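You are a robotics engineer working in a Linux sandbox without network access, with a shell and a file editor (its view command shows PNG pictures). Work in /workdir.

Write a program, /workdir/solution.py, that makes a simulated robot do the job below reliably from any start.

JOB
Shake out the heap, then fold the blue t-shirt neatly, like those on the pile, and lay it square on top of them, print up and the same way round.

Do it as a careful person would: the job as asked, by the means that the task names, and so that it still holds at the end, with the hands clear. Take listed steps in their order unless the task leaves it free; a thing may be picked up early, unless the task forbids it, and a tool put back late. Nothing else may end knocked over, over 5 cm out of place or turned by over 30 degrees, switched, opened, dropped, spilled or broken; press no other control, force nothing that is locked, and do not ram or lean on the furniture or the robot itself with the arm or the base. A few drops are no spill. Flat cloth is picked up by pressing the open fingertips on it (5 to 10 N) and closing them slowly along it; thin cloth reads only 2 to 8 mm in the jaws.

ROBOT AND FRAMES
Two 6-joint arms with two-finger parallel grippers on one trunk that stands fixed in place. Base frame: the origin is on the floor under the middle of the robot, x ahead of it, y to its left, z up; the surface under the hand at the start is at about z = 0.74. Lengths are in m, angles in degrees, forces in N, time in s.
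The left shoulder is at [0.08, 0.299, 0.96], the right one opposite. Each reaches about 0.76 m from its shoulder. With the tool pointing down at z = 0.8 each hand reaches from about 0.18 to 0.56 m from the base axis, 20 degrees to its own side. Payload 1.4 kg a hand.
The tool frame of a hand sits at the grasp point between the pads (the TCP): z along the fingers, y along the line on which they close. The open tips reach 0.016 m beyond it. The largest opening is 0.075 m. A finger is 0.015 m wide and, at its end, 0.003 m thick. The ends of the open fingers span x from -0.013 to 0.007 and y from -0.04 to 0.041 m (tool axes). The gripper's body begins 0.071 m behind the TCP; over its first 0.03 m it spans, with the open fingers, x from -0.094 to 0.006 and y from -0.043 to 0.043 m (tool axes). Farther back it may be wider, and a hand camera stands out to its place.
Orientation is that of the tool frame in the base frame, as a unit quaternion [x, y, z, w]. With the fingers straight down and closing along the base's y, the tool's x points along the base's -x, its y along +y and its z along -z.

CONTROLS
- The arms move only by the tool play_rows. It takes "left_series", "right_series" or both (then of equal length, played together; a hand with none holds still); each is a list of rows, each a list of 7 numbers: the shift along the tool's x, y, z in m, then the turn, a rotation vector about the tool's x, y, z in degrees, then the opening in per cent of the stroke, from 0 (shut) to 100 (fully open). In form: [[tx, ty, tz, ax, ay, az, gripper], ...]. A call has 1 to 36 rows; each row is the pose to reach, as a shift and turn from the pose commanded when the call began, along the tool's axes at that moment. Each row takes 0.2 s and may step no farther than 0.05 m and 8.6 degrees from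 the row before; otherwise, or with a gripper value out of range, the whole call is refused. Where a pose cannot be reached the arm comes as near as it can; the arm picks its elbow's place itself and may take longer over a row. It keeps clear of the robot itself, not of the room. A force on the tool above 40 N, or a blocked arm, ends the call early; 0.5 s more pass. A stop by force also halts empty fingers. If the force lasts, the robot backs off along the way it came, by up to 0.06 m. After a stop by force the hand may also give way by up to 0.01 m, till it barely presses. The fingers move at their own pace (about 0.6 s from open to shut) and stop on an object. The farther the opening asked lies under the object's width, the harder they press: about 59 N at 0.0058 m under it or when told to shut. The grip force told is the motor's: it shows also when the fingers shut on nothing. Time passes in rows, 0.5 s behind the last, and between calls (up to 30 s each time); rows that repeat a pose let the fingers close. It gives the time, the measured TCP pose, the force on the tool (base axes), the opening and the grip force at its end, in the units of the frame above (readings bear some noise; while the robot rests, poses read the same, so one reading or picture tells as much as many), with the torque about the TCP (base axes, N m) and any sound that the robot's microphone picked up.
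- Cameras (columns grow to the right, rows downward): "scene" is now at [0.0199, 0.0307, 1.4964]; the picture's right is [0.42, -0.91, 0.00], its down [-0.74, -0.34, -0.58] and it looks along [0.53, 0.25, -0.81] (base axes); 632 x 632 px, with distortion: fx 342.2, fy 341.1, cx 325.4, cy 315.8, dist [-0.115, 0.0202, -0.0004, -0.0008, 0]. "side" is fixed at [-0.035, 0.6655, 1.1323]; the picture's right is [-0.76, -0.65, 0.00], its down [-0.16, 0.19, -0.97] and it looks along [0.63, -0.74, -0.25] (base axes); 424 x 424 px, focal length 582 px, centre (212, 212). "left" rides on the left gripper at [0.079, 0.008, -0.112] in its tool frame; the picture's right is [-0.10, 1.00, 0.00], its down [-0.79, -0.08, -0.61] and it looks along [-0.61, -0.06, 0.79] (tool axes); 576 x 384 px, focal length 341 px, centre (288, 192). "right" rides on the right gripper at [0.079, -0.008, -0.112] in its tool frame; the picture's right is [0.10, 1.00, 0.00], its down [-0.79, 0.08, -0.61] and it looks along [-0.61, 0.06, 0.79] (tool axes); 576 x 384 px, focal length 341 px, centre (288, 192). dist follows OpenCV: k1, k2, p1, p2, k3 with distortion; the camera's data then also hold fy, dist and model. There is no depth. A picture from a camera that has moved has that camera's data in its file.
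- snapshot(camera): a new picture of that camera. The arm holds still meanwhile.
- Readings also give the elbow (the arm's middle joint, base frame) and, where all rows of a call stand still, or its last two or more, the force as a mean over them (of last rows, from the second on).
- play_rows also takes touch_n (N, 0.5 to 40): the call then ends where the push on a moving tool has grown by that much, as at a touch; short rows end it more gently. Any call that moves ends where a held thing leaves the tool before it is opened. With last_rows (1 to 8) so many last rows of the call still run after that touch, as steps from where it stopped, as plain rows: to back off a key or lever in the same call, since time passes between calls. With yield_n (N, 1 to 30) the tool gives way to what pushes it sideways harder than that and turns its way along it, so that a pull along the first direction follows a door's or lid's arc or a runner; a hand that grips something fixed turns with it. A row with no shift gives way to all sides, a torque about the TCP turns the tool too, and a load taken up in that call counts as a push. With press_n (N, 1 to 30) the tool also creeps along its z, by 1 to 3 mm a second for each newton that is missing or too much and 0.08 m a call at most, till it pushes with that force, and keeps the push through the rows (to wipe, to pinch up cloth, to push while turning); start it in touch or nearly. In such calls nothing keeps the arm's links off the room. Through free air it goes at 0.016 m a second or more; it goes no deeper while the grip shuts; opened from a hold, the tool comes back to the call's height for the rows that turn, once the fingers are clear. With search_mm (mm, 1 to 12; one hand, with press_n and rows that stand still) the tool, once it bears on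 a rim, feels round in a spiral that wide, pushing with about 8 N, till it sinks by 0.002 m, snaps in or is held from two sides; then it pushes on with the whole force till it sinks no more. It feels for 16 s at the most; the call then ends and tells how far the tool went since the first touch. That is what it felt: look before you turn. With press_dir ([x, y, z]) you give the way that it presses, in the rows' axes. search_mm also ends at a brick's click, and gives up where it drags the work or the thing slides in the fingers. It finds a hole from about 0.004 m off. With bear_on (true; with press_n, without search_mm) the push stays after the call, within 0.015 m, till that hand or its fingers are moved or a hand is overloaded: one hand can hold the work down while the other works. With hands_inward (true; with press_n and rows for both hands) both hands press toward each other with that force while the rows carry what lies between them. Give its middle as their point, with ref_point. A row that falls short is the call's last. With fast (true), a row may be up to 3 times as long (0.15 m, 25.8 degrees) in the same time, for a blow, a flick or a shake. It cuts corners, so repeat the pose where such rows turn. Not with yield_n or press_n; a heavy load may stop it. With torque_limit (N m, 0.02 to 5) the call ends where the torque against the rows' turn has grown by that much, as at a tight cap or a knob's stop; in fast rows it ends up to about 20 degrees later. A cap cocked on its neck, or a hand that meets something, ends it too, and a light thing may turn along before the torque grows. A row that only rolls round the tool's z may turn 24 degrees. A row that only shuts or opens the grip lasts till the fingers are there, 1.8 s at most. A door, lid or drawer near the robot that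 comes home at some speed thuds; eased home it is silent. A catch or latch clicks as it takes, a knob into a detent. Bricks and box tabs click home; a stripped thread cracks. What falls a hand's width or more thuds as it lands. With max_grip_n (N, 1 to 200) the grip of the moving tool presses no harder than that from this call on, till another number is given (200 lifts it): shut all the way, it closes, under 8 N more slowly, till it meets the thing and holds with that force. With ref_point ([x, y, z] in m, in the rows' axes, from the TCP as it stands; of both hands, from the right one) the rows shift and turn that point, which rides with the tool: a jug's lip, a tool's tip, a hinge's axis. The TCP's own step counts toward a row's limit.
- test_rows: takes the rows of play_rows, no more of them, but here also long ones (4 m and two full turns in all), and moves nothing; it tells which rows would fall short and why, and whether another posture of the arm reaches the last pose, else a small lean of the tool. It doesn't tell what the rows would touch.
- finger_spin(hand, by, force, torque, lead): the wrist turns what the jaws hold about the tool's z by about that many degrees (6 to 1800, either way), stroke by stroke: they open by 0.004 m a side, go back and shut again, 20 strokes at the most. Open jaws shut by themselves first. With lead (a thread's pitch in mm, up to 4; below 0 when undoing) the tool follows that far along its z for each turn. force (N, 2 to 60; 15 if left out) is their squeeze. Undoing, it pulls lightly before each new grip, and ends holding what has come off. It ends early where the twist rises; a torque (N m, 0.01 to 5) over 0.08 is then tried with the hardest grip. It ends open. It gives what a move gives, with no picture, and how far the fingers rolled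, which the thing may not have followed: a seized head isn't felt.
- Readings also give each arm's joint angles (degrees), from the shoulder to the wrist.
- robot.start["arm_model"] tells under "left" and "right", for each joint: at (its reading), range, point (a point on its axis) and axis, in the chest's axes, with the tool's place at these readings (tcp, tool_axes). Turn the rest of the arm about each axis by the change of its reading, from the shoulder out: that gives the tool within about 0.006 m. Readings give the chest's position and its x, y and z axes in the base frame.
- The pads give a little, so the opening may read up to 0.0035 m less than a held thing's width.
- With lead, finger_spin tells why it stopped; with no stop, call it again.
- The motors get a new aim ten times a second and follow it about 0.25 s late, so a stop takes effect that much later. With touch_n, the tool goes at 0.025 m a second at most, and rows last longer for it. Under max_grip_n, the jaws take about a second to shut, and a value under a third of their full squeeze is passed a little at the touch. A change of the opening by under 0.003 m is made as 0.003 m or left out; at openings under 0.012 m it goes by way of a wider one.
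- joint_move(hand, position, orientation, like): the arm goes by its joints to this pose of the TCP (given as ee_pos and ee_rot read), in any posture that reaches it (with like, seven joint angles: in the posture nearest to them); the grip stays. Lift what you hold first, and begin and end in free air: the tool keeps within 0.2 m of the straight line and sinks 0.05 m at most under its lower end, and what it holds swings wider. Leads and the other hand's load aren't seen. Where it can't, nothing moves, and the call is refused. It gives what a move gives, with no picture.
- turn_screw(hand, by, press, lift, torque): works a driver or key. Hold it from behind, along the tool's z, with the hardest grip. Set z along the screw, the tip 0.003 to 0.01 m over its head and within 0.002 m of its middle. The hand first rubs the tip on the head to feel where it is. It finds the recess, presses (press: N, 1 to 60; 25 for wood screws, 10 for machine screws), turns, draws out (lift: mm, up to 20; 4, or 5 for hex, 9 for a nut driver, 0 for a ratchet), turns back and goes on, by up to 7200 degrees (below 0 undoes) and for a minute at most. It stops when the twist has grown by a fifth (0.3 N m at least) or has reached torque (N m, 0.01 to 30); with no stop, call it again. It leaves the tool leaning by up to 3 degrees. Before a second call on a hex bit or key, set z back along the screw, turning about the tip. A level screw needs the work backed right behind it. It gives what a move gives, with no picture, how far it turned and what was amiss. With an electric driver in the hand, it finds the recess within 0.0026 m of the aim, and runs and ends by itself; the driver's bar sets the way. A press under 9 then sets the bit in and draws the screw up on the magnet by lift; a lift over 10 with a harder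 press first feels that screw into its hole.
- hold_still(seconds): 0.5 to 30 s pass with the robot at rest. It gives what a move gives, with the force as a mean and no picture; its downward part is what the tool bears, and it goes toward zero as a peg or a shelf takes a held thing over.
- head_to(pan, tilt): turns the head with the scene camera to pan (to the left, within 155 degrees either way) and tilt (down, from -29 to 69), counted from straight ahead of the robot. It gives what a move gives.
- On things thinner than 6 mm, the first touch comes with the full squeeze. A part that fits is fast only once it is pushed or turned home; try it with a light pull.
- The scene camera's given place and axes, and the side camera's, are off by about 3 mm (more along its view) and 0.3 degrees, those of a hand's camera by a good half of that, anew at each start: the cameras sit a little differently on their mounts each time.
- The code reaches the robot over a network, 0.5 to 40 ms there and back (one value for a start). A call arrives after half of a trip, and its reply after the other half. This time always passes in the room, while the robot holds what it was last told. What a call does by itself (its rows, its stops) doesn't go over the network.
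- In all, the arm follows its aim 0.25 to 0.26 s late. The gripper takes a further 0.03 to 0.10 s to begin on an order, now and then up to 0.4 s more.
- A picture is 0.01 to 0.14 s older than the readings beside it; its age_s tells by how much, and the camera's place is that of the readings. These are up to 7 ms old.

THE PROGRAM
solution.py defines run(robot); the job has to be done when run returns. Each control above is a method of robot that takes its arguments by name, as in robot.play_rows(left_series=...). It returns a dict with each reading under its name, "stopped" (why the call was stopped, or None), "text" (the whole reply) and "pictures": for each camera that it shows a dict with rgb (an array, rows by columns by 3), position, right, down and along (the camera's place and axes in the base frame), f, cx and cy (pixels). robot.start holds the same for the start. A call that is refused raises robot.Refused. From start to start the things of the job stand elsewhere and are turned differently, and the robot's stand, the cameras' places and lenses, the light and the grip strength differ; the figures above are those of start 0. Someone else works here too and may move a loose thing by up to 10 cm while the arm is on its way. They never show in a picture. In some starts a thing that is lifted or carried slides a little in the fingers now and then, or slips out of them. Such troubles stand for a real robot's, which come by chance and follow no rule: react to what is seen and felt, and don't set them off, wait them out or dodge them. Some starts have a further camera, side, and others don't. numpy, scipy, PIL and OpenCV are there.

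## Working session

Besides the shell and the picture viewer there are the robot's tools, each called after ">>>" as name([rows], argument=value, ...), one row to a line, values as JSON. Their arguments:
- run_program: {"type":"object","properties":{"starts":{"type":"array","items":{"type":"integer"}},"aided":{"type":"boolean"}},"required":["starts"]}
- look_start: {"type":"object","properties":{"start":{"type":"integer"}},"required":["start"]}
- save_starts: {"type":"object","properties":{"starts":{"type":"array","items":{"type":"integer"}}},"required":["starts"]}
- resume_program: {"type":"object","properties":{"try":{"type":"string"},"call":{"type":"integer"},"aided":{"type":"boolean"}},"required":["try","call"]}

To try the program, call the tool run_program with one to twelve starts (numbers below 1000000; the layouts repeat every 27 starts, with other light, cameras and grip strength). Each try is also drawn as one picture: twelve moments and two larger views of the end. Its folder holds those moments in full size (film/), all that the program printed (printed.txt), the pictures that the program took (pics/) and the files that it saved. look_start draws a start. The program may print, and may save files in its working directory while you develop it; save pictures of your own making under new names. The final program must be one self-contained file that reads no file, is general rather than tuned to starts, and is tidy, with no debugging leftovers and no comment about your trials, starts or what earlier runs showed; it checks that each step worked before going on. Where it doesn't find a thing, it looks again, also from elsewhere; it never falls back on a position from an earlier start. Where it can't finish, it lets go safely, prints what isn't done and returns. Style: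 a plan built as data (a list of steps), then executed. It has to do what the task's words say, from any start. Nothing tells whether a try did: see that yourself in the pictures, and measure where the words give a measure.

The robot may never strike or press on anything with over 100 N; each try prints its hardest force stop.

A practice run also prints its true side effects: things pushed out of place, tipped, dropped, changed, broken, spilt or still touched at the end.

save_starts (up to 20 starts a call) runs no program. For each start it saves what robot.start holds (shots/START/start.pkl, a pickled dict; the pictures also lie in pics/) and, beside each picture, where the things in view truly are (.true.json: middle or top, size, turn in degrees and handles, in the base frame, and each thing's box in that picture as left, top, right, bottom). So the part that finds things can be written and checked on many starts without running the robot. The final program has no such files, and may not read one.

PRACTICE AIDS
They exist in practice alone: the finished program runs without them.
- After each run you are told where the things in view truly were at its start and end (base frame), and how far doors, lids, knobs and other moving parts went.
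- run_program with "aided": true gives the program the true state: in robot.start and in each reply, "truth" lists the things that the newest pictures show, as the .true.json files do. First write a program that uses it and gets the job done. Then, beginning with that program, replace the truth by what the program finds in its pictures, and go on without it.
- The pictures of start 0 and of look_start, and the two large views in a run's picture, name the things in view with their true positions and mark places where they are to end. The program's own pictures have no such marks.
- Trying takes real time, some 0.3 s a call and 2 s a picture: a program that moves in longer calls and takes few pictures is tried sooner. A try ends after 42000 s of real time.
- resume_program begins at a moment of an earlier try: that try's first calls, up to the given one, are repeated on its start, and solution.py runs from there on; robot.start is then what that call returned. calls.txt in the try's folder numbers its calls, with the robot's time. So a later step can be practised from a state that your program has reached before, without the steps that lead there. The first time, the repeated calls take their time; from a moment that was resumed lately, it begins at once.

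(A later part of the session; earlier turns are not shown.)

View /workdir/tmp/a.jpg

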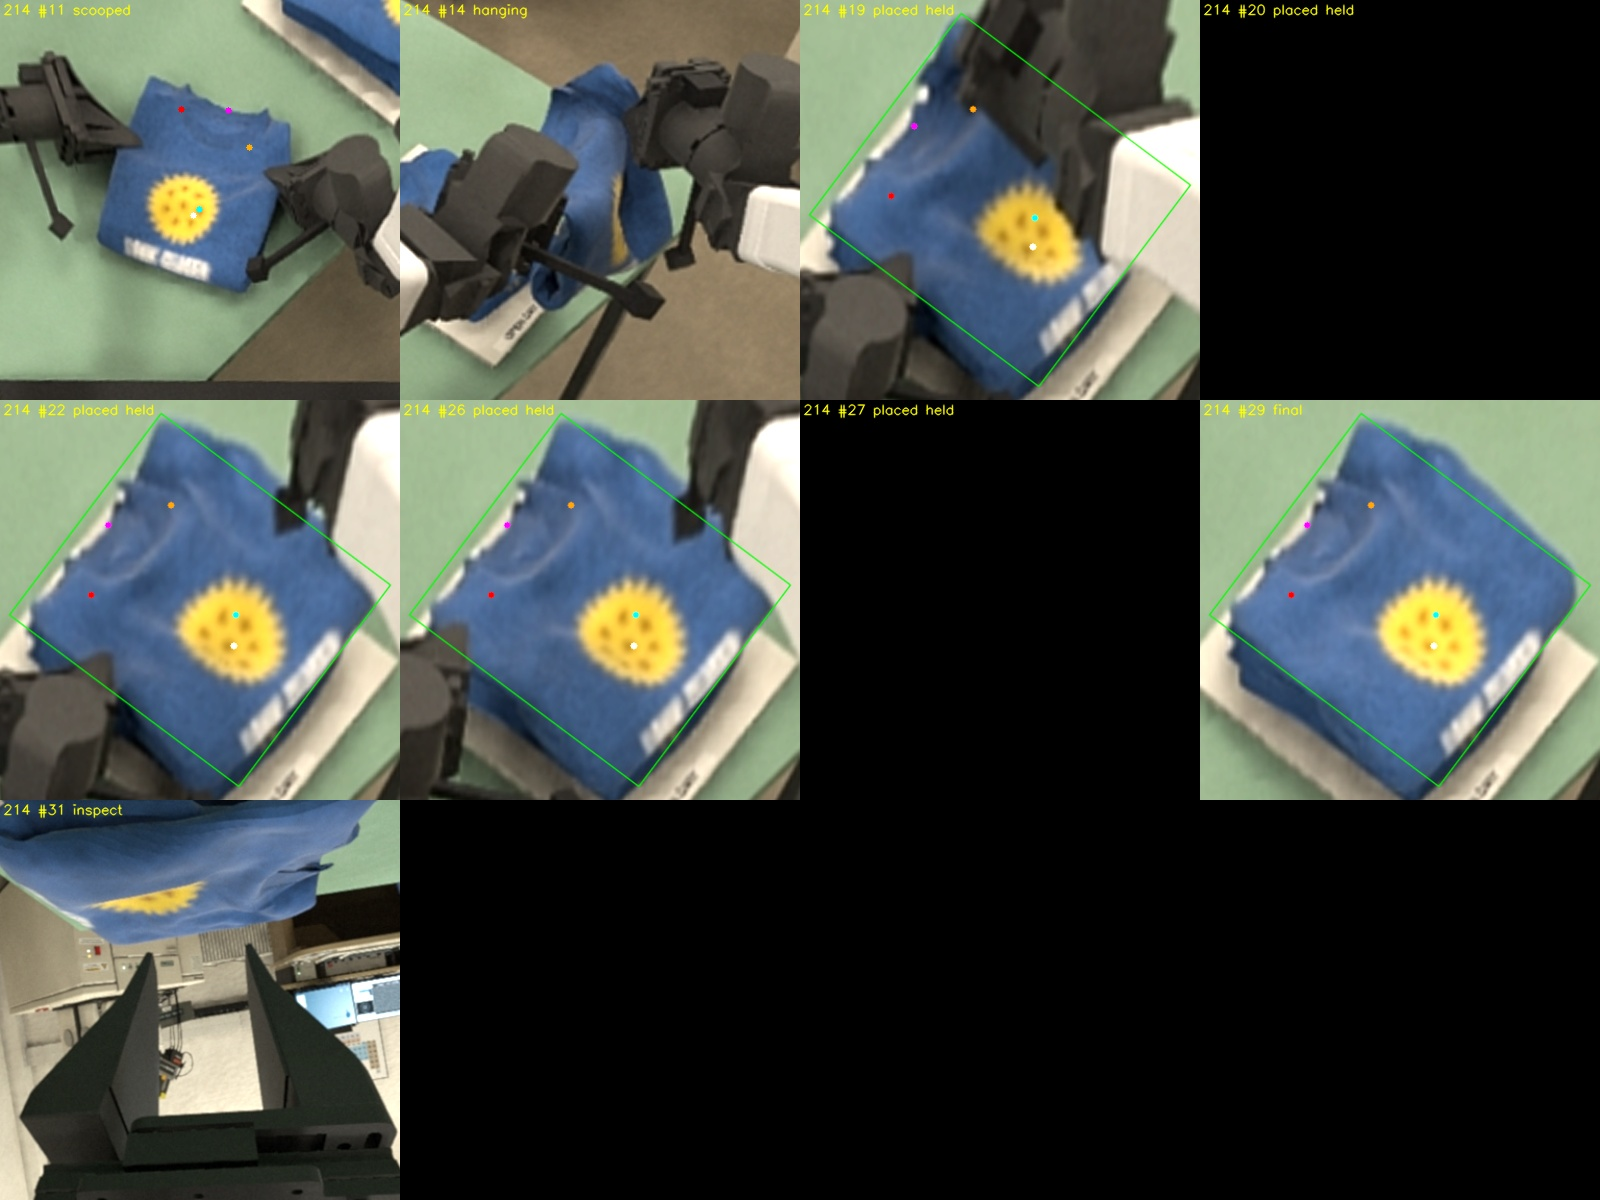

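```bash
cd /workdir && wc -l dev/p*.py solution.py && cat dev/p0_head.py dev/d_log.py dev/p1_arm.py
```

```text
    16 dev/p0_head.py
   250 dev/p1_026_old.py
   243 dev/p1_027_old.py
   241 dev/p1_028_old.py
   251 dev/p1_034_old.py
   251 dev/p1_035_old.py
   251 dev/p1_040_old.py
   251 dev/p1_arm.py
   235 dev/p1_five_old.py
   190 dev/p1_old.py
   332 dev/p2_027_old.py
   341 dev/p2_028_old.py
   341 dev/p2_035_old.py
   361 dev/p2_040_old.py
   264 dev/p2_old.py
   350 dev/p2_see.py
   419 dev/p3_017_old.py
   414 dev/p3_018_old.py
   432 dev/p3_020_old.py
   506 dev/p3_022_old.py
   566 dev/p3_026_old.py
   574 dev/p3_027_old.py
   700 dev/p3_028_old.py
   723 dev/p3_034_old.py
   728 dev/p3_035_old.py
   747 dev/p3_040_old.py
   425 dev/p3_flap_old.py
   757 dev/p3_job.py
   382 dev/p3_shoulder_old.py
   406 dev/p3_side_old.py
    24 dev/pinches.py
  1435 solution.py
 13406 total
import itertools
import math

import cv2
import numpy as np
from scipy import ndimage
from scipy.optimize import least_squares
from scipy.spatial.distance import cdist
from scipy.spatial.transform import Rotation

TABLE, PILE_TOP, THICKNESS = 0.74, 0.793, 0.024
FOLDED, BOARD = np.array([0.244, 0.215]), np.array([0.30, 0.25])
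ONE_LAYER, TWO_LAYERS, ALL_LAYERS = 0.0007, 0.0024, 0.0051  # the least that the jaws read on them
HANDS = ("left", "right")


import time, pickle, json, traceback
np.set_printoptions(precision=3, suppress=True, linewidth=200, legacy="1.25")
LOG = {"t0": time.time(), "n": 0, "moves": [], "looks": [], "time": 0, "limit": 280, "step": ""}
def log(*a):
    if a[0] == "STEP": LOG["step"] = a[1]; LOG["fresh"] = 1
    with open("log.txt", "a") as f: print(*a, file=f)
class TimeUp(Exception): pass
class Counting:
    def __init__(s, r): s._r = r; s.start = r.start; s.Refused = r.Refused
    def __getattr__(s, name):
        def f(**kw):
            early = LOG["step"].startswith(("shake", "spread", "bring"))
            if LOG["time"] > LOG["limit"] + (0 if early else 60 if LOG["step"].startswith(("swing", "turn it on")) else 250) and LOG.pop("fresh", 0): raise TimeUp()
            LOG["fresh"] = 0
            o = getattr(s._r, name)(**kw); LOG["n"] += 1; LOG["last"] = o; LOG["time"] = o.get("time", LOG["time"])
            if name == "joint_move": log("  #%d joint_move" % LOG["n"], o["time"])
            return o
        return f
def log_move(arms, paths, chunk):
    r = arms.reading
    s = f"  #{LOG['n']} t={r['time']} real={time.time()-LOG['t0']:.0f} rows={len(chunk)}" + (f" STOP={r['stopped']}" if r['stopped'] else "")
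    gap = min(arm_gaps(row.get('left', arms.pose['left'])[None, :6], row.get('right', arms.pose['right'])[None, :6])[0, 0] for row in chunk)
    if gap < 0.06: s += f" gap={gap:.3f}"
    for h in paths:
        s += f"\n      {h[0]} {arms.pose[h][:3]} y{arms.pose[h][3]:.0f} t{arms.pose[h][4]:.0f} b{arms.pose[h][5]:.0f} err={((arms.position(h)-arms.pose[h][:3])*1000).round().astype(int)} F={np.round(r[h+'_wrist_force']).astype(int)} w={arms.width(h)*1000:.1f}"
    extra = [l for l in r['text'].split('\n') if not l.startswith(('left_', 'right_', 'time', 'chest', 'head', 'left joints allow', 'right joints allow'))]
    if extra: s += f"\n      TEXT {extra}"
    log(s)
    LOG["moves"].append(dict(n=LOG['n'], rows=chunk, r={k: v for k, v in r.items() if k not in ('pictures', 'arm_model')}))
    pickle.dump(LOG["moves"], open("moves.pkl", "wb"))
TAGS = ["heap", "heap", "laid", "laid", "flat", "flat", "one side", "strip", "strip", "packet", "packet", "final"]
def log_look(reply, tag=""):
    tag = tag or LOG["tag"]
    t = [t for t in reply.get("truth", []) if t["name"] == "blue t-shirt"]
    log(f"  #{LOG['n']} LOOK {tag}", *([{k: v for k, v in t[0].items() if k not in ("name", "corners")}] if t else []))
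    LOG["looks"].append(dict(n=LOG['n'], tag=tag, truth=reply.get("truth"), r={k: v for k, v in reply.items() if k not in ('pictures', 'text', 'arm_model', 'truth')}))
    pickle.dump(LOG["looks"], open("looks.pkl", "wb"))


class Trouble(Exception):
    """A step did not work out."""


def heading(vector):
    return math.degrees(math.atan2(vector[1], vector[0]))


def unit(angle):
    return np.array([math.cos(math.radians(angle)), math.sin(math.radians(angle))])


def wrap(angle):
    return (angle + 180) % 360 - 180


def distance(a, b):
    return float(np.linalg.norm(np.asarray(a) - b))


def to_base(origin, angle, points):
    """Points given along and to the left of a heading, in the base frame."""
    return origin + np.asarray(points) @ np.array([unit(angle), unit(angle + 90)])


def to_local(origin, angle, points):
    return (np.asarray(points) - origin) @ np.array([unit(angle), unit(angle + 90)]).T


# ---------------------------------------------------------------- arm geometry
# A pose is (x, y, z, yaw, tilt, bank): the fingertips are at x, y, z and pinch a ridge that runs along the heading yaw.
# The fingers lean from straight down by tilt toward that heading, and by bank about the ridge to its left.

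SHOULDER = {"left": np.array([0.06, 0.3, 0.96]), "right": np.array([0.06, -0.3, 0.96])}
UPPER_ARM, FOREARM, FOREARM_BEND = 0.264, math.hypot(0.245, 0.06), math.atan2(0.06, 0.245)
JOINT_LOW, JOINT_HIGH = np.array([-140, -60, 6, -82, 10, -110]), np.array([140, 110, 164, 82, 170, 110])
PLATE_LOW, PLATE_HIGH = np.array([-0.3, -0.42, 0.765]), np.array([0.157, 0.42, 0.842])
HAND_POINTS = np.array([[0, 0, -0.016], [-0.02, 0, -0.061], [-0.042, 0, -0.106], [-0.044, 0, -0.146], [0.079, 0, -0.128]])
RADII_AT_PLATE = np.array([0.04] * 4 + [0.069] * 2 + [0.033, 0.059, 0.059, 0.068, 0.058])
RADII_AT_PILE, RISES_AT_PILE = np.array([[0.04, 0.018]] * 6 + [[-1, 0], [0.018, 0.018], [0.062, 0], [0.06, 0], [0.034, 0.018]]).T
RADII_AT_ARM = np.array([0.075, 0.051, 0.051, 0.051, 0.03, 0.064, 0.025, 0.028, 0.039, 0.044, 0.008])
PINCH_REACH, FINGERTIP, ARM_GAP, NO_PILE = 0.675, 0.016, 0.035, (np.array([9.0, 0.0]), 0)


def tool_axes(poses):
    return Rotation.from_euler("ZXY", poses[..., [3, 5, 4]] * [1, 1, -1] + [0, 0, 180], degrees=True).as_matrix()


def tool_frame(pose):
    """Place and axes of the tool frame at a pose."""
    axes = tool_axes(pose)
    return pose[:3] - FINGERTIP * axes[:, 2], axes


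def pose_of(tip, turn):
    yaw, bank, pitch = turn.as_euler("ZXY", degrees=True)
    return np.array([*tip, yaw, wrap(180 - pitch), bank])


def blend(a, b, share):
    """The pose that lies this share of the shortest way from one pose to another."""
    first, last = (Rotation.from_matrix(tool_axes(pose)) for pose in (a, b))
    return pose_of((a + share * (b - a))[:3], Rotation.from_rotvec(share * (last * first.inv()).as_rotvec()) * first)


def turn_between(a, b):
    """The most that the tool turns while its angles change evenly from one pose to another."""
    yaw, tilt, bank = (b - a)[3:6]
    return math.sqrt(yaw**2 + tilt**2 + bank**2 + max(0, *(-2 * yaw * tilt * math.sin(math.radians(pose[5])) for pose in (a, b))))


def solve_arm(hand, poses):
    """Joint angles, spare reach, and points along the forearm and hand."""
    axes = tool_axes(poses)
    x, y, z = np.moveaxis(axes, -1, 0)
    wrist = poses[:, :3] - 0.1823 * z - 0.044 * x - SHOULDER[hand]
    swing = np.arctan2(wrist[:, 1], wrist[:, 0])
    out, up = np.stack([np.cos(swing), np.sin(swing), 0 * swing], axis=-1), np.array([0.0, 0.0, 1.0])
    aside = np.arcsin(np.clip(z[:, 1] * out[:, 0] - z[:, 0] * out[:, 1], -1, 1))
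    pitch = np.arctan2(-z[:, 2], (z * out).sum(axis=1))
    r, h = (wrist * out).sum(axis=1) - 0.02 - 0.074 * np.cos(pitch), wrist[:, 2] + 0.074 * np.sin(pitch)
    d = np.clip(np.hypot(r, h), 0.02, UPPER_ARM + FOREARM - 1e-6)
    upper = np.arctan2(h, r) + np.arccos((UPPER_ARM**2 + d * d - FOREARM**2) / (2 * UPPER_ARM * d))
    fore = upper - np.arccos((d * d - UPPER_ARM**2 - FOREARM**2) / (2 * UPPER_ARM * FOREARM)) - FOREARM_BEND
    level = -out * np.sin(pitch)[:, None] - up * np.cos(pitch)[:, None]
    roll = np.arctan2(-(y * level).sum(axis=1), (x * level).sum(axis=1))
    joints = np.degrees(np.stack([swing, np.pi / 2 - upper, upper - fore, pitch + fore, np.pi / 2 + aside, roll], axis=-1))
    elbow = out * (0.02 + UPPER_ARM * np.cos(upper))[:, None] + up * UPPER_ARM * np.sin(upper)[:, None]
    forearm_end = out * (r + 0.02)[:, None] + up * h[:, None]
    arm = np.stack([elbow + t * (forearm_end - elbow) for t in (0, 0.25, 0.5, 0.75, 1)] + [wrist], axis=1)
    points = np.concatenate([SHOULDER[hand] + arm, poses[:, None, :3] + np.einsum("kj,nij->nki", HAND_POINTS, axes)], axis=1)
    return joints, UPPER_ARM + FOREARM - np.hypot(r, h), points


def arm_gaps(left_poses, right_poses):
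    """The gap between the arms for each left pose (rows) with each right pose (columns)."""
    left, right = solve_arm("left", left_poses)[2], solve_arm("right", right_poses)[2]
    gaps = cdist(left.reshape(-1, 3), right.reshape(-1, 3)).reshape(*left.shape[:2], *right.shape[:2])
    return (gaps - RADII_AT_ARM[:, None, None] - RADII_AT_ARM).min(axis=(1, 3))


TURNS = np.array(sorted(((0, 0, 0, yaw, tilt, 0) for yaw in range(-120, 121, 6) for tilt in range(-120, 121, 3)), key=np.linalg.norm), float)
BANKED_TURNS = np.array(sorted(itertools.product([0], [0], [0, 0.015, 0.03], *[range(-60, 61, 6)] * 3), key=lambda turn: math.hypot(1200 * turn[2], *turn[3:])))


def facing(hand, point, z, tilt=8.0, yaw=None):
    """A pose over a point with the hand facing away from its shoulder, or turned from there toward yaw."""
    away = heading(np.asarray(point[:2]) - SHOULDER[hand][:2])
    return np.array([point[0], point[1], z, away + (0 if yaw is None else np.clip(yaw - away, -95, 95)), tilt, 0])


# ---------------------------------------------------------------- moving

class Arms:
    """Plays paths of poses and keeps track of what each hand was last told."""

    def __init__(self, robot):
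        self.robot, self.reading = robot, robot.start
        self.pose, self.frame, self.unsure, self.pile = {}, {}, set(), NO_PILE
        self.opening = {hand: 100.0 if self.width(hand) > 0.01 else 0.0 for hand in HANDS}
        for hand in HANDS:
            self.adopt_reading(hand)

    def position(self, hand):
        return self.reading[hand + "_ee_pos"] + Rotation.from_quat(self.reading[hand + "_ee_rot"]).apply([0, 0, FINGERTIP])

    def width(self, hand):
        return self.reading[hand + "_gripper_width"]

    def holds(self, hand):
        return self.opening[hand] < 10 and self.width(hand) > ONE_LAYER

    def adopt_reading(self, hand):
        turn = Rotation.from_quat(self.reading[hand + "_ee_rot"])
        self.pose[hand] = pose_of(self.position(hand), turn)
        self.frame[hand] = (np.array(self.reading[hand + "_ee_pos"]), turn.as_matrix())
        self.unsure.add(hand)

    def anchor(self, hand):
        """Tells a hand its pose outright, so that later shifts start from a known place."""
        place, axes = self.frame[hand]
        self.reading = self.robot.joint_move(hand=hand, position=place.tolist(), orientation=Rotation.from_matrix(axes).as_quat().tolist())
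        self.unsure.discard(hand)

    def allowed(self, hand, poses):
        """Which poses are in reach and keep the hand off table, pile, base plate and its own shoulder."""
        joints, spare, points = solve_arm(hand, poses)
        to_plate = np.linalg.norm(points - np.clip(points, PLATE_LOW, PLATE_HIGH), axis=-1) - RADII_AT_PLATE
        beside_pile = np.linalg.norm((np.abs(to_local(*self.pile, points[..., :2])) - FOLDED / 2).clip(0), axis=-1)
        heights = points[..., 2] + (np.where(beside_pile[:, 6:7] < 0.015, PILE_TOP + 0.012, TABLE) - poses[:, 2:3]).clip(0)
        to_pile = np.hypot(beside_pile, (heights - PILE_TOP - RISES_AT_PILE).clip(0)) - RADII_AT_PILE
        return ((spare > 0.006) & (np.abs(poses[:, 4] - 55) < 71) & (np.abs(poses[:, 5]) < 85) & np.all((joints > JOINT_LOW) & (joints < JOINT_HIGH), axis=1)
                & (to_plate.min(axis=1) > 0.008) & (to_pile.min(axis=1) > 0) & (heights[:, -1] > TABLE + 0.038)
                & (np.linalg.norm(points[:, 4:] - SHOULDER[hand], axis=-1).min(axis=1) > 0.12))

    def near_poses(self, hand, pose, count):
        """Some allowed poses at this place, the least turned first; if there are none, at the nearest place with some."""
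        pose, turns = np.array(pose, float), BANKED_TURNS if pose[5] else TURNS
        for _ in range(40):
            options = np.empty((0, 6))
            for some in np.split(turns, [200, 1000]):
                options = np.vstack([options, (pose + some)[self.allowed(hand, pose + some)]])
                if len(options) >= count:
                    break
            if len(options):
                return options[:count]
            away = pose[:2] - SHOULDER[hand][:2]
            pose[:2] += 0.006 * (-away / np.linalg.norm(away) if np.linalg.norm(away) > 0.5 and pose[0] > 0.24 else unit(0))
        raise Trouble(f"the {hand} hand cannot reach its place")

    def resolved(self, wishes):
        """Allowed poses near the wished ones that keep the arms apart, and the gap between the arms."""
        poses = {hand: np.array(wishes.get(hand, self.pose[hand]), float)[None] for hand in HANDS}
        if all(self.allowed(hand, poses[hand])[0] for hand in wishes) and arm_gaps(*poses.values()) > ARM_GAP:
            return {hand: poses[hand][0] for hand in wishes}, ARM_GAP
        for count, stride in ((6, 1), (60, 1), (300, 5)):
            left, right = (self.near_poses(hand, poses[hand][0], count)[::stride] if hand in wishes else poses[hand] for hand in HANDS)
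            gaps = arm_gaps(left, right)
            if gaps.max() > ARM_GAP:
                break
        turned = [np.linalg.norm((some - poses[hand])[:, 3:], axis=1) for hand, some in zip(HANDS, (left, right))]
        cost = np.hypot(turned[0][:, None], turned[1]) + 3000 * np.maximum(ARM_GAP - gaps, 0)
        i, j = np.unravel_index(np.argmin(cost), cost.shape)
        return {hand: pose for hand, pose in zip(HANDS, (left[i], right[j])) if hand in wishes}, gaps[i, j]

    def rows_through(self, paths, step, turn):
        """Pose and opening of each hand, row by row, along waypoints (pose, opening); None keeps what was."""
        def needed(a, b):
            return max(1, *(math.ceil(max(distance(a[hand][:3], b[hand][:3]) / step, turn_between(a[hand], b[hand]) / turn) - 0.03)
                            for hand in a))

        def settled(row):
            poses = self.resolved({hand: state[:6] for hand, state in row.items()})[0]
            return {hand: np.append(poses[hand], row[hand][6]) for hand in row}

        def between(a, b, count):
            return [{hand: a[hand] + (b[hand] - a[hand]) * k / count for hand in a} for k in range(1, count + 1)]

        rows = [{hand: np.append(self.pose[hand], self.opening[hand]) for hand in paths}]
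        for waypoint in zip(*paths.values()):
            goal = {hand: np.append(rows[-1][hand][:6] if pose is None else pose, rows[-1][hand][6] if opening is None else opening)
                    for hand, (pose, opening) in zip(paths, waypoint)}
            if all(pose is None for pose, _ in waypoint):
                rows.append(goal)
                continue
            goal = settled(goal)
            for row in [settled(row) for row in between(rows[-1], goal, needed(rows[-1], goal))[:-1]] + [goal]:
                rows += between(rows[-1], row, needed(rows[-1], row))
        return rows[1:]

    def play(self, paths, speed=0.225):
        """Moves the named hands together through their waypoints."""
        fast, shortfalls = speed > 0.24, 0
        limits = speed * 0.2, min(24.0, 34 * speed) if fast else 8.0
        rows = self.rows_through(paths, *limits)
        while rows:
            played = self.play_rows(rows[:36], fast)
            rows = rows[played:]
            if self.reading["stopped"]:
                raise Trouble(self.reading["stopped"])
            if "out of reach" in self.reading["text"]:
                shortfalls += 1
                if shortfalls > 4:
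                    raise Trouble("an arm keeps falling short of its path")
                rows = self.rows_through({hand: [(row[hand][:6], row[hand][6]) for row in rows] for hand in paths}, *limits)

    def play_rows(self, rows, fast):
        """Plays rows in one call and returns how many of them were played."""
        series = {}
        for hand in rows[0]:
            origin, axes = self.frame[hand]
            series[hand + "_series"] = [
                [*((tool_frame(row[hand])[0] - origin) @ axes).tolist(),
                 *Rotation.from_matrix(axes.T @ tool_axes(row[hand])).as_rotvec(degrees=True).tolist(),
                 float(np.clip(row[hand][6], 0, 100))] for row in rows]
        self.reading = self.robot.play_rows(**series, fast=fast)
        cut_short = self.reading["stopped"] or "out of reach" in self.reading["text"]
        last = len(rows) - 1
        if cut_short:
            last = int(np.argmin([sum(distance(row[hand][:3], self.position(hand)) for hand in row) for row in rows]))
        for hand, state in rows[last].items():
            self.pose[hand], self.opening[hand], self.frame[hand] = state[:6].copy(), state[6], tool_frame(state)
        log_move(self, rows[0], rows)  # DEV
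        if cut_short:
            for hand in rows[0]:
                self.adopt_reading(hand)
        return last + 1

    def shifted(self, hand, by=(0, 0), up=0.0, back=0.0):
        """The hand's pose, moved along the table, raised and drawn back along the fingers."""
        return self.pose[hand] + [*([*by, up] - back * tool_axes(self.pose[hand])[:, 2]), 0, 0, 0]
```

```bash
cd /workdir && cat dev/p2_see.py
```

```text
# ---------------------------------------------------------------- seeing

CELL, CORNER, CELLS = 0.002, np.array([0.1, -0.7]), (500, 750)
GRID = CORNER + CELL * np.stack(np.indices(CELLS), axis=-1)


def project(camera, points):
    """Pixel columns and rows of points in the base frame."""
    ray = np.asarray(points, float) - camera["position"]
    depth = np.maximum(ray @ camera["along"], 1e-3)
    x, y = ray @ camera["right"] / depth, ray @ camera["down"] / depth
    k1, k2, p1, p2, k3 = camera.get("dist", np.zeros(5))
    r2 = np.minimum(x * x + y * y, 4.0)
    scale = 1 + r2 * (k1 + r2 * (k2 + r2 * k3))
    x, y = x * scale + 2 * p1 * x * y + p2 * (r2 + 2 * x * x), y * scale + p1 * (r2 + 2 * y * y) + 2 * p2 * x * y
    return np.stack([camera["f"] * x + camera["cx"], camera.get("fy", camera["f"]) * y + camera["cy"]], axis=-1)


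def sample(camera, points):
    pixels = project(camera, points).astype(np.float32)
    picture = cv2.GaussianBlur(np.ascontiguousarray(camera["rgb"]).astype(np.float32), (0, 0), 0.6)
    return cv2.remap(picture, pixels[..., 0], pixels[..., 1], cv2.INTER_LINEAR)


def white_balance(camera):
    """Gains that give the green table top its standard colour."""
    colours = sample(camera, np.dstack([GRID, np.full(CELLS, TABLE)])[100:340:4, 250:600:4]).reshape(-1, 3)
    greens = colours[(colours[:, 1] > colours[:, 0]) & (colours[:, 1] > 1.05 * colours[:, 2])]
    return np.array([120.0, 148.0, 118.0]) / np.median(greens, axis=0) if len(greens) > 200 else np.ones(3)


def colours_in(picture, darkest=35):
    """Masks of blue cloth, yellow print, white and green table top."""
    r, g, b = np.moveaxis(picture, -1, 0)
    return {"blue": (b > 1.04 * g) & (b > 1.28 * r) & (b > 22),
            "yellow": (r > 1.5 * b) & (g > 1.45 * b) & (r > 0.82 * g) & (r > 80),
            "white": (g < 1.1 * r) & (np.minimum(np.minimum(r, g), b) > 105),
            "green": (g > 1.1 * r) & (g > 1.06 * b) & (g > darkest)}


def colours_at(camera, points):
    return colours_in(sample(camera, points) * white_balance(camera))


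def from_above(camera, z):
    return colours_at(camera, np.dstack([GRID, np.full(CELLS, z)]))


def disc(radius):
    size = 2 * round(radius / CELL) + 1
    return cv2.getStructuringElement(cv2.MORPH_ELLIPSE, (size, size))


def morph(mask, operation, radius):
    return cv2.morphologyEx(mask.astype(np.uint8), operation, disc(radius)) > 0


def area(mask):
    return mask.sum() * CELL**2


def patches(mask, least=0.002):
    """The connected parts of a mask with at least this area, largest first, their holes filled."""
    labels, count = ndimage.label(mask)
    sizes = np.bincount(labels.ravel(), minlength=count + 1)[1:] * CELL**2
    return [ndimage.binary_fill_holes(labels == k + 1) for k in np.argsort(-sizes) if sizes[k] >= least]


def hull(mask):
    filled = np.zeros(CELLS, np.uint8)
    cv2.fillConvexPoly(filled, cv2.convexHull(cv2.findNonZero(mask.astype(np.uint8))), 1)
    return filled > 0


class Shape:
    """A region of the table as seen from above."""

    def __init__(self, mask):
        self.mask, self.points, self.area = mask, GRID[mask], area(mask)
        inside, outside = (cv2.distanceTransform(m.astype(np.uint8), cv2.DIST_L2, 5) for m in (mask, ~mask))
        self.field = CELL * np.where(mask, inside - 0.5, 0.5 - outside)
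        contours = cv2.findContours(mask.astype(np.uint8), cv2.RETR_EXTERNAL, cv2.CHAIN_APPROX_NONE)[0]
        self.outline = CORNER + CELL * max(contours, key=len)[:, 0, ::-1]  # has the region on its left

    def depth(self, points):
        """How far inside the region points lie; below zero outside."""
        cells = (np.asarray(points) - CORNER) / CELL
        return ndimage.map_coordinates(self.field, cells.reshape(-1, 2).T, order=1, mode="nearest").reshape(cells.shape[:-1])

    def tip_at(self, point, radius=0.042):
        """A place to pinch, just inside the outline at a point."""
        return self.points[np.linalg.norm(self.points - point, axis=1) < radius].mean(axis=0)

    def tip_near(self, point):
        return self.tip_at(self.outline[np.argmin(np.linalg.norm(self.outline - point, axis=1))])

    def tip_toward(self, angle):
        return self.tip_at(self.points[np.argmax(self.points @ unit(angle))])

    def far_cuff(self, angle):
        """A cuff at the far end toward a heading, known by the armpit's notch beside it, or None.

        Returns its corner, and 1 if the shoulder goes on to the left from there, else -1.
        """
        cover = cv2.filter2D(self.mask.astype(np.float32), -1, disc(0.032) / disc(0.032).sum())
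        bulge = 0.52 - cover[tuple(np.round((self.outline - CORNER) / CELL).astype(int).T)]
        short = (self.outline @ unit(angle)).max() - self.outline @ unit(angle)
        found = []
        for k in np.flatnonzero((bulge == ndimage.maximum_filter1d(bulge, 25, mode="wrap")) & (bulge > 0.07) & (short < 0.04)):
            near = (k + np.arange(-90, 91)) % len(bulge)
            apart = np.linalg.norm(self.outline[near] - self.outline[k], axis=1)
            notch = (0.01 - bulge[near]).clip(0, 0.16) * (short[near] < 0.17) * np.exp(-((apart - 0.11) / 0.05) ** 2)
            found.append((min(bulge[k], 0.2) * notch.max(), k, 1 if np.argmax(notch) < 90 else -1))
        score, k, side = max(found, default=(0, 0, 0))
        log("  cuff score %.4f" % score, self.outline[k], side)  # DEV
        return (self.outline[k], side) if score > 0.009 else None

    def collar(self, frame):
        """The dip between the collar's two peaks near a frame's origin, or None."""
        outs, downs = np.arange(-0.12, 0.121, 0.002), np.arange(-0.05, 0.08, 0.001)
        top = downs[-1] - 0.001 * (self.depth(frame.at(np.stack(np.meshgrid(downs, outs), axis=-1))) / CELL + 0.5).clip(0, 1).sum(axis=1)
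        peaks = ((np.roll(top, 8) + np.roll(top, -8)) / 2 - top).clip(max=0.016) * (np.abs(outs) < 0.103)
        pairs = 0.8 * np.minimum(peaks[:, None], peaks) + 0.1 * (peaks[:, None] + peaks) - 8 * (outs - outs[:, None] - 0.103) ** 2
        middle = sum(np.unravel_index(np.argmax(pairs), pairs.shape)) // 2
        log("  collar %.1f" % (1000 * pairs.max()), top[middle], outs[middle])  # DEV
        return frame.at((top[middle], outs[middle])) if pairs.max() > 0.004 else None

    def inside_edges(self, frame, along, inset):
        """For each hand the point that lies so far inside its edge of the region, at one place along a frame."""
        own = frame.own(self.points)
        across = own[np.abs(own[:, 0] - along) < 0.015, 1]
        return {"left": frame.at((along, across.max() - inset)), "right": frame.at((along, across.min() + inset))}

    def inside_top(self, frame, out, inset):
        """The point that lies so far inside the region's upper end, at one place across a frame."""
        own = frame.own(self.points)
        return frame.at((own[np.abs(own[:, 1] - out) < 0.004, 0].min() + inset, out))

    def template(self, frame, least):
        """The part of the outline that lies beyond a point of a frame, along both its axes."""
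        own = frame.own(self.outline[::10])
        return Template(*[pair for pair in zip(own, own[1:]) if np.all(pair[0] > least)])

    def box(self, near_angle):
        """Middle, heading and size of the rectangle that fits best, turned about like near_angle."""
        angles = near_angle + np.arange(-45, 45, 0.5)
        spans = [np.percentile(to_local(0, angle, self.outline), [4, 96], axis=0) for angle in angles]
        gaps = [np.abs(to_local(0, angle, self.outline)[:, None] - span).min(axis=(1, 2)).clip(max=0.01).mean()
                for angle, span in zip(angles, spans)]
        best = int(np.argmin(gaps))
        return to_base(0, angles[best], spans[best].mean(axis=0)), angles[best], spans[best][1] - spans[best][0] + CELL


class Cloth(Shape):
    """A shirt as seen from above, with the middle of the sun in its print if that shows."""

    def __init__(self, mask, colours, z):
        super().__init__(mask)
        sun = morph(colours["yellow"] & mask, cv2.MORPH_CLOSE, 0.008)
        letters = morph(colours["white"] & (self.field > 0.01) & ~morph(sun, cv2.MORPH_DILATE, 0.008), cv2.MORPH_OPEN, 0.003)
        self.sun, self.sun_area = GRID[sun].mean(axis=0) if area(sun) > 0.001 else None, area(sun)
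        self.marks = {colour: (Shape(part), z) for colour, part in (("green", mask), ("yellow", sun), ("white", letters)) if part.any()}


def cloth_in(colours, free):
    """Blue cloth together with its print."""
    large_white = morph(morph(colours["white"], cv2.MORPH_OPEN, 0.022), cv2.MORPH_DILATE, 0.02)
    ink = colours["yellow"] | (colours["white"] & free & ~large_white)
    return morph(colours["blue"] | (morph(colours["blue"] | ink, cv2.MORPH_CLOSE, 0.008) & morph(ink, cv2.MORPH_DILATE, 0.008)),
                 cv2.MORPH_OPEN, 0.003)


def sun_near(camera, near, z):
    """The middle of the print's sun on cloth at height z."""
    for sun in patches(from_above(camera, z)["yellow"] & (np.linalg.norm(GRID - near, axis=-1) < 0.1)):
        return GRID[sun].mean(axis=0)
    raise Trouble("the print is not in sight")


def slack_between(camera, left, right):
    """By how much the cloth that hangs between two points is longer than their span."""
    drop = np.arange(-0.05, 0.35, 0.003)
    colours = colours_at(camera, (left + right) / 2 - drop[:, None, None] * [0, 0, 1])
    span, sag = distance(left, right), drop[np.argmax(colours["blue"] | colours["yellow"])]
    return math.hypot(span, 2 * max(sag, 0)) - span


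def reading_error(camera, tip, marks, expected):
    """Shift and turn from where fingertips are read to where they truly lie, judged by the borders of the cloth in their own camera.

    marks gives for each colour that borders on the blue its shape on the table and its height.
    """
    def grown(mask, pixels):
        return cv2.dilate(cv2.morphologyEx(mask.astype(np.uint8), cv2.MORPH_OPEN, np.ones((7, 7))), np.ones((2 * pixels + 1,) * 2)) > 0

    def on_cloth(colour, error):
        turn = Rotation.from_rotvec(error[3:])
        eye, turned = tip + error[:3] + turn.apply(camera["position"] - tip), turn.apply(rays[colour])
        return (eye + turned * (marks[colour][1] - eye[2]) / np.minimum(turned[:, 2:], -0.05))[:, :2]

    def misfits(error, slack):
        gaps = np.concatenate([marks[colour][0].depth(on_cloth(colour, error)) / (slack - 0.002 / rays[colour][:, 2]) for colour in rays])
        return np.append(np.sign(gaps) * np.sqrt(np.log1p(gaps**2) * 60 / max(len(gaps), 150)), (error - expected) / usual)

    colours = colours_in(cv2.GaussianBlur(camera["rgb"].astype(np.float32), (0, 0), 1.2) * white_balance(camera), darkest=60)
    colours["white"] &= ~grown(colours["yellow"], 14)
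    error, usual, rays = expected, np.array([0.009, 0.009, 0.008, 0.03, 0.03, 0.03]), {}
    for colour in marks:
        rows, columns = (a[::3] for a in np.nonzero(grown(colours[colour], 1) & ~grown(colours[colour], 0) & grown(colours["blue"], 10)))
        seen = camera["along"] + (np.outer(columns - camera["cx"], camera["right"]) + np.outer(rows - camera["cy"], camera["down"])) / camera["f"]
        rays[colour] = seen / np.linalg.norm(seen, axis=1, keepdims=True)
        places = on_cloth(colour, error)
        rays[colour] = rays[colour][(np.linalg.norm(places - tip[:2], axis=1) < 0.27) & (rays[colour][:, 2] < -0.2)
                                    & (np.abs(marks[colour][0].depth(places)) < 0.05)]
    for slack in (0.008, 0.0):
        error = least_squares(misfits, error, x_scale=usual, args=(slack,), max_nfev=25).x
    log("  located", (error[:3] * 1000).round(), np.degrees(error[3:]).round(1), "cost %.0f" % (misfits(error, 0) ** 2).sum(), [len(r) for r in rays.values()])  # DEV
    reading_error.seen = {colour: on_cloth(colour, error) for colour in rays}  # DEV
    return error.clip(-3.5 * usual, 3.5 * usual)


class Table:
    """The table top, the pile on it and the free room beside the pile."""

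    def __init__(self, camera):
        colours = from_above(camera, TABLE)
        greens = patches(morph(colours["green"], cv2.MORPH_OPEN, 0.004), 0.1)
        if not greens:
            raise Trouble("the table is not in sight")
        self.top = hull(greens[0])
        self.top_depth = Shape(self.top).depth
        self.pile = self.find_pile(camera)
        if self.pile is None:
            raise Trouble("the pile is not in sight")
        taken = morph(self.top & colours["white"], cv2.MORPH_OPEN, 0.003)
        cloth = morph(cloth_in(colours, False) & self.top, cv2.MORPH_DILATE, 0.006)
        open_top = morph((colours["green"] | cloth) & self.top & ~taken, cv2.MORPH_OPEN, 0.004)
        self.board = np.all(np.abs(to_local(*self.pile, GRID) + [0.008, 0]) < BOARD / 2 + 0.004, axis=-1)
        behind_pile = np.all(np.abs(to_local(*self.pile, GRID)) < BOARD / 2 + 0.07, axis=-1) & ~colours["green"]
        self.taken = self.board | (behind_pile & hull(self.pile_seen(cloth)))
        self.free = Shape(patches(open_top | self.taken, 0.1)[0] & ~self.taken)

    def pile_seen(self, cloth):
        return min(patches(cloth, 0.015), key=lambda patch: np.linalg.norm(GRID[patch].mean(axis=0) - self.pile[0]))

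    def find_pile(self, camera):
        """Middle and collar heading of the stack of blue cloth that has a white board round it, or None."""
        colours = from_above(camera, PILE_TOP - 0.021)
        for patch in patches(cloth_in(colours, False) & morph(self.top, cv2.MORPH_DILATE, 0.03), 0.03):
            rim = morph(patch, cv2.MORPH_DILATE, 0.02) & ~patch
            sun = colours["yellow"] & patch
            if colours["white"][rim].mean() > 0.2 and area(sun) > 0.002:
                shape = Shape(patch)
                middle, angle, size = shape.box(heading(shape.points.mean(axis=0) - GRID[sun].mean(axis=0)))
                if np.all(np.abs(size - FOLDED) < 0.04):
                    return middle + 0.002 * unit(angle), angle
        return None

    def shirt(self, camera, z, thickness=0.0, behind_arms=False):
        """The loose shirt beside the pile, with its top at height z and without its sides; or None."""
        colours = from_above(camera, z)
        room = morph(self.top, cv2.MORPH_DILATE, 0.03) & ~morph(self.taken, cv2.MORPH_DILATE, 0.004)
        if thickness:
            room &= cloth_in(from_above(camera, z - 0.8 * thickness), self.free.field > 0.012)
        parts = patches(cloth_in(colours, self.free.field > 0.012) & room, 0.002 if behind_arms else 0.008)
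        parts = [part for part in parts if self.top[part].mean() > 0.5]
        return Cloth(np.any(parts, axis=0) if behind_arms else parts[0], colours, z) if parts else None

    def stack(self, camera):
        """The pile together with whatever cloth lies on it, or None."""
        colours = from_above(camera, PILE_TOP + THICKNESS)
        parts = [part for part in patches(cloth_in(colours, False), 0.02) if area(part & self.board) > 0.01]
        return Cloth(parts[0], colours, PILE_TOP + THICKNESS) if parts else None


class Template:
    """Stretches of outline that have the cloth on their left."""

    def __init__(self, *stretches):
        points, normals = [], []
        for a, b in np.array([pair for corners in stretches for pair in zip(corners, corners[1:])]):
            count = max(2, round(np.linalg.norm(b - a) / 0.012))
            points += [a + (b - a) * (k + 0.5) / count for k in range(count)]
            normals += [unit(heading(b - a) + 90)] * count
        self.points, self.inward = np.array(points), np.array(normals)

    def misfit(self, shape, placings):
        """The mean gap, each at most 0.015 m, between outline and template for rows of (x, y, angle)."""
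        turn, gap = np.radians(placings[:, 2:]), 0.0
        for offset in (-0.006, 0.006):
            x, y = (self.points + offset * self.inward).T
            placed = np.stack([x * np.cos(turn) - y * np.sin(turn), x * np.sin(turn) + y * np.cos(turn)], axis=-1)
            gap = gap + np.abs(shape.depth(placings[:, None, :2] + placed) - offset) / 2
        return np.minimum(gap, 0.015).mean(axis=1)

    def fit(self, shape, near_angle):
        """Misfit and placing of the best match that is turned about like near_angle."""
        return self.search(shape, GRID[::6, ::6][shape.field[::6, ::6] > 0.02], near_angle + np.arange(-36, 37, 6.0))

    def follow(self, shape, guess):
        """Misfit and placing of the best match close to a guess."""
        middles = guess.at(self.points.mean(axis=0)) + 0.008 * (np.array(list(np.ndindex(11, 11))) - 5)
        return self.search(shape, middles, guess.angle + np.arange(-9, 10, 3.0))

    def search(self, shape, middles, angles):
        def placings(places, turns):
            return np.vstack([np.column_stack([places - to_base(0, turn, pivot), np.full(len(places), turn)]) for turn in turns])

        pivot, found = self.points.mean(axis=0), []
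        trials = placings(middles, angles)
        for best in trials[np.argsort(self.misfit(shape, trials))[:4]]:
            for size in (1.0, 1.0, 0.5, 0.5, 0.25, 0.25, 0.12):
                trials = placings(to_base(best[:2], best[2], pivot) + 0.005 * size * (np.array(list(np.ndindex(3, 3))) - 1),
                                  best[2] + 2.5 * size * np.array([-1, 0, 1]))
                scores = self.misfit(shape, trials)
                best = trials[np.argmin(scores)]
            found.append((float(scores.min()), Placing(best[:2], best[2])))
        return min(found, key=lambda match: match[0])


class Placing:
    """Where the shirt's own coordinates (down from the collar, out to one side) lie on the table."""

    def __init__(self, origin, angle, side=1):
        self.origin, self.angle, self.side = np.array(origin), float(angle), float(side)

    def at(self, points):
        return to_base(self.origin, self.angle, np.asarray(points) * [1, self.side])

    def own(self, points):
        return to_local(self.origin, self.angle, points) * [1, self.side]

    def moved(self, down, out):
        return Placing(self.at((down, out)), self.angle, self.side)

    def toward(self, other, share):
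        return Placing(self.origin + share * (other.origin - self.origin), self.angle + share * (other.angle - self.angle), self.side)


BACK_NECK, COLLAR, SEAM = (0.02, 0.0), (0.0, 0.057), (0.04, 0.152)
CUFF_TOP, CUFF_LOW, ARMPIT, HEM = (0.125, 0.262), (0.21, 0.2), (0.195, 0.17), (0.47, 0.17)
LENGTH, HALF_WIDTH = HEM
BODY = Template([(0.3, -HALF_WIDTH), (LENGTH, -HALF_WIDTH), HEM, (0.3, HALF_WIDTH)])
SUN = (0.175, 0.0)
NEAR_PART = Template([(0.027, 0.12), COLLAR, BACK_NECK, (0.0, -0.057), (0.036, -0.14)],
                     [(0.24, -HALF_WIDTH), (LENGTH, -HALF_WIDTH), (LENGTH, 0.08)])
CREASE = 0.1
ONE_SIDE = Template([(LENGTH, -0.08), (LENGTH, 0.08)], [(0.45, CREASE), (0.04, CREASE)], [COLLAR, BACK_NECK, (0.0, -0.057)])
```

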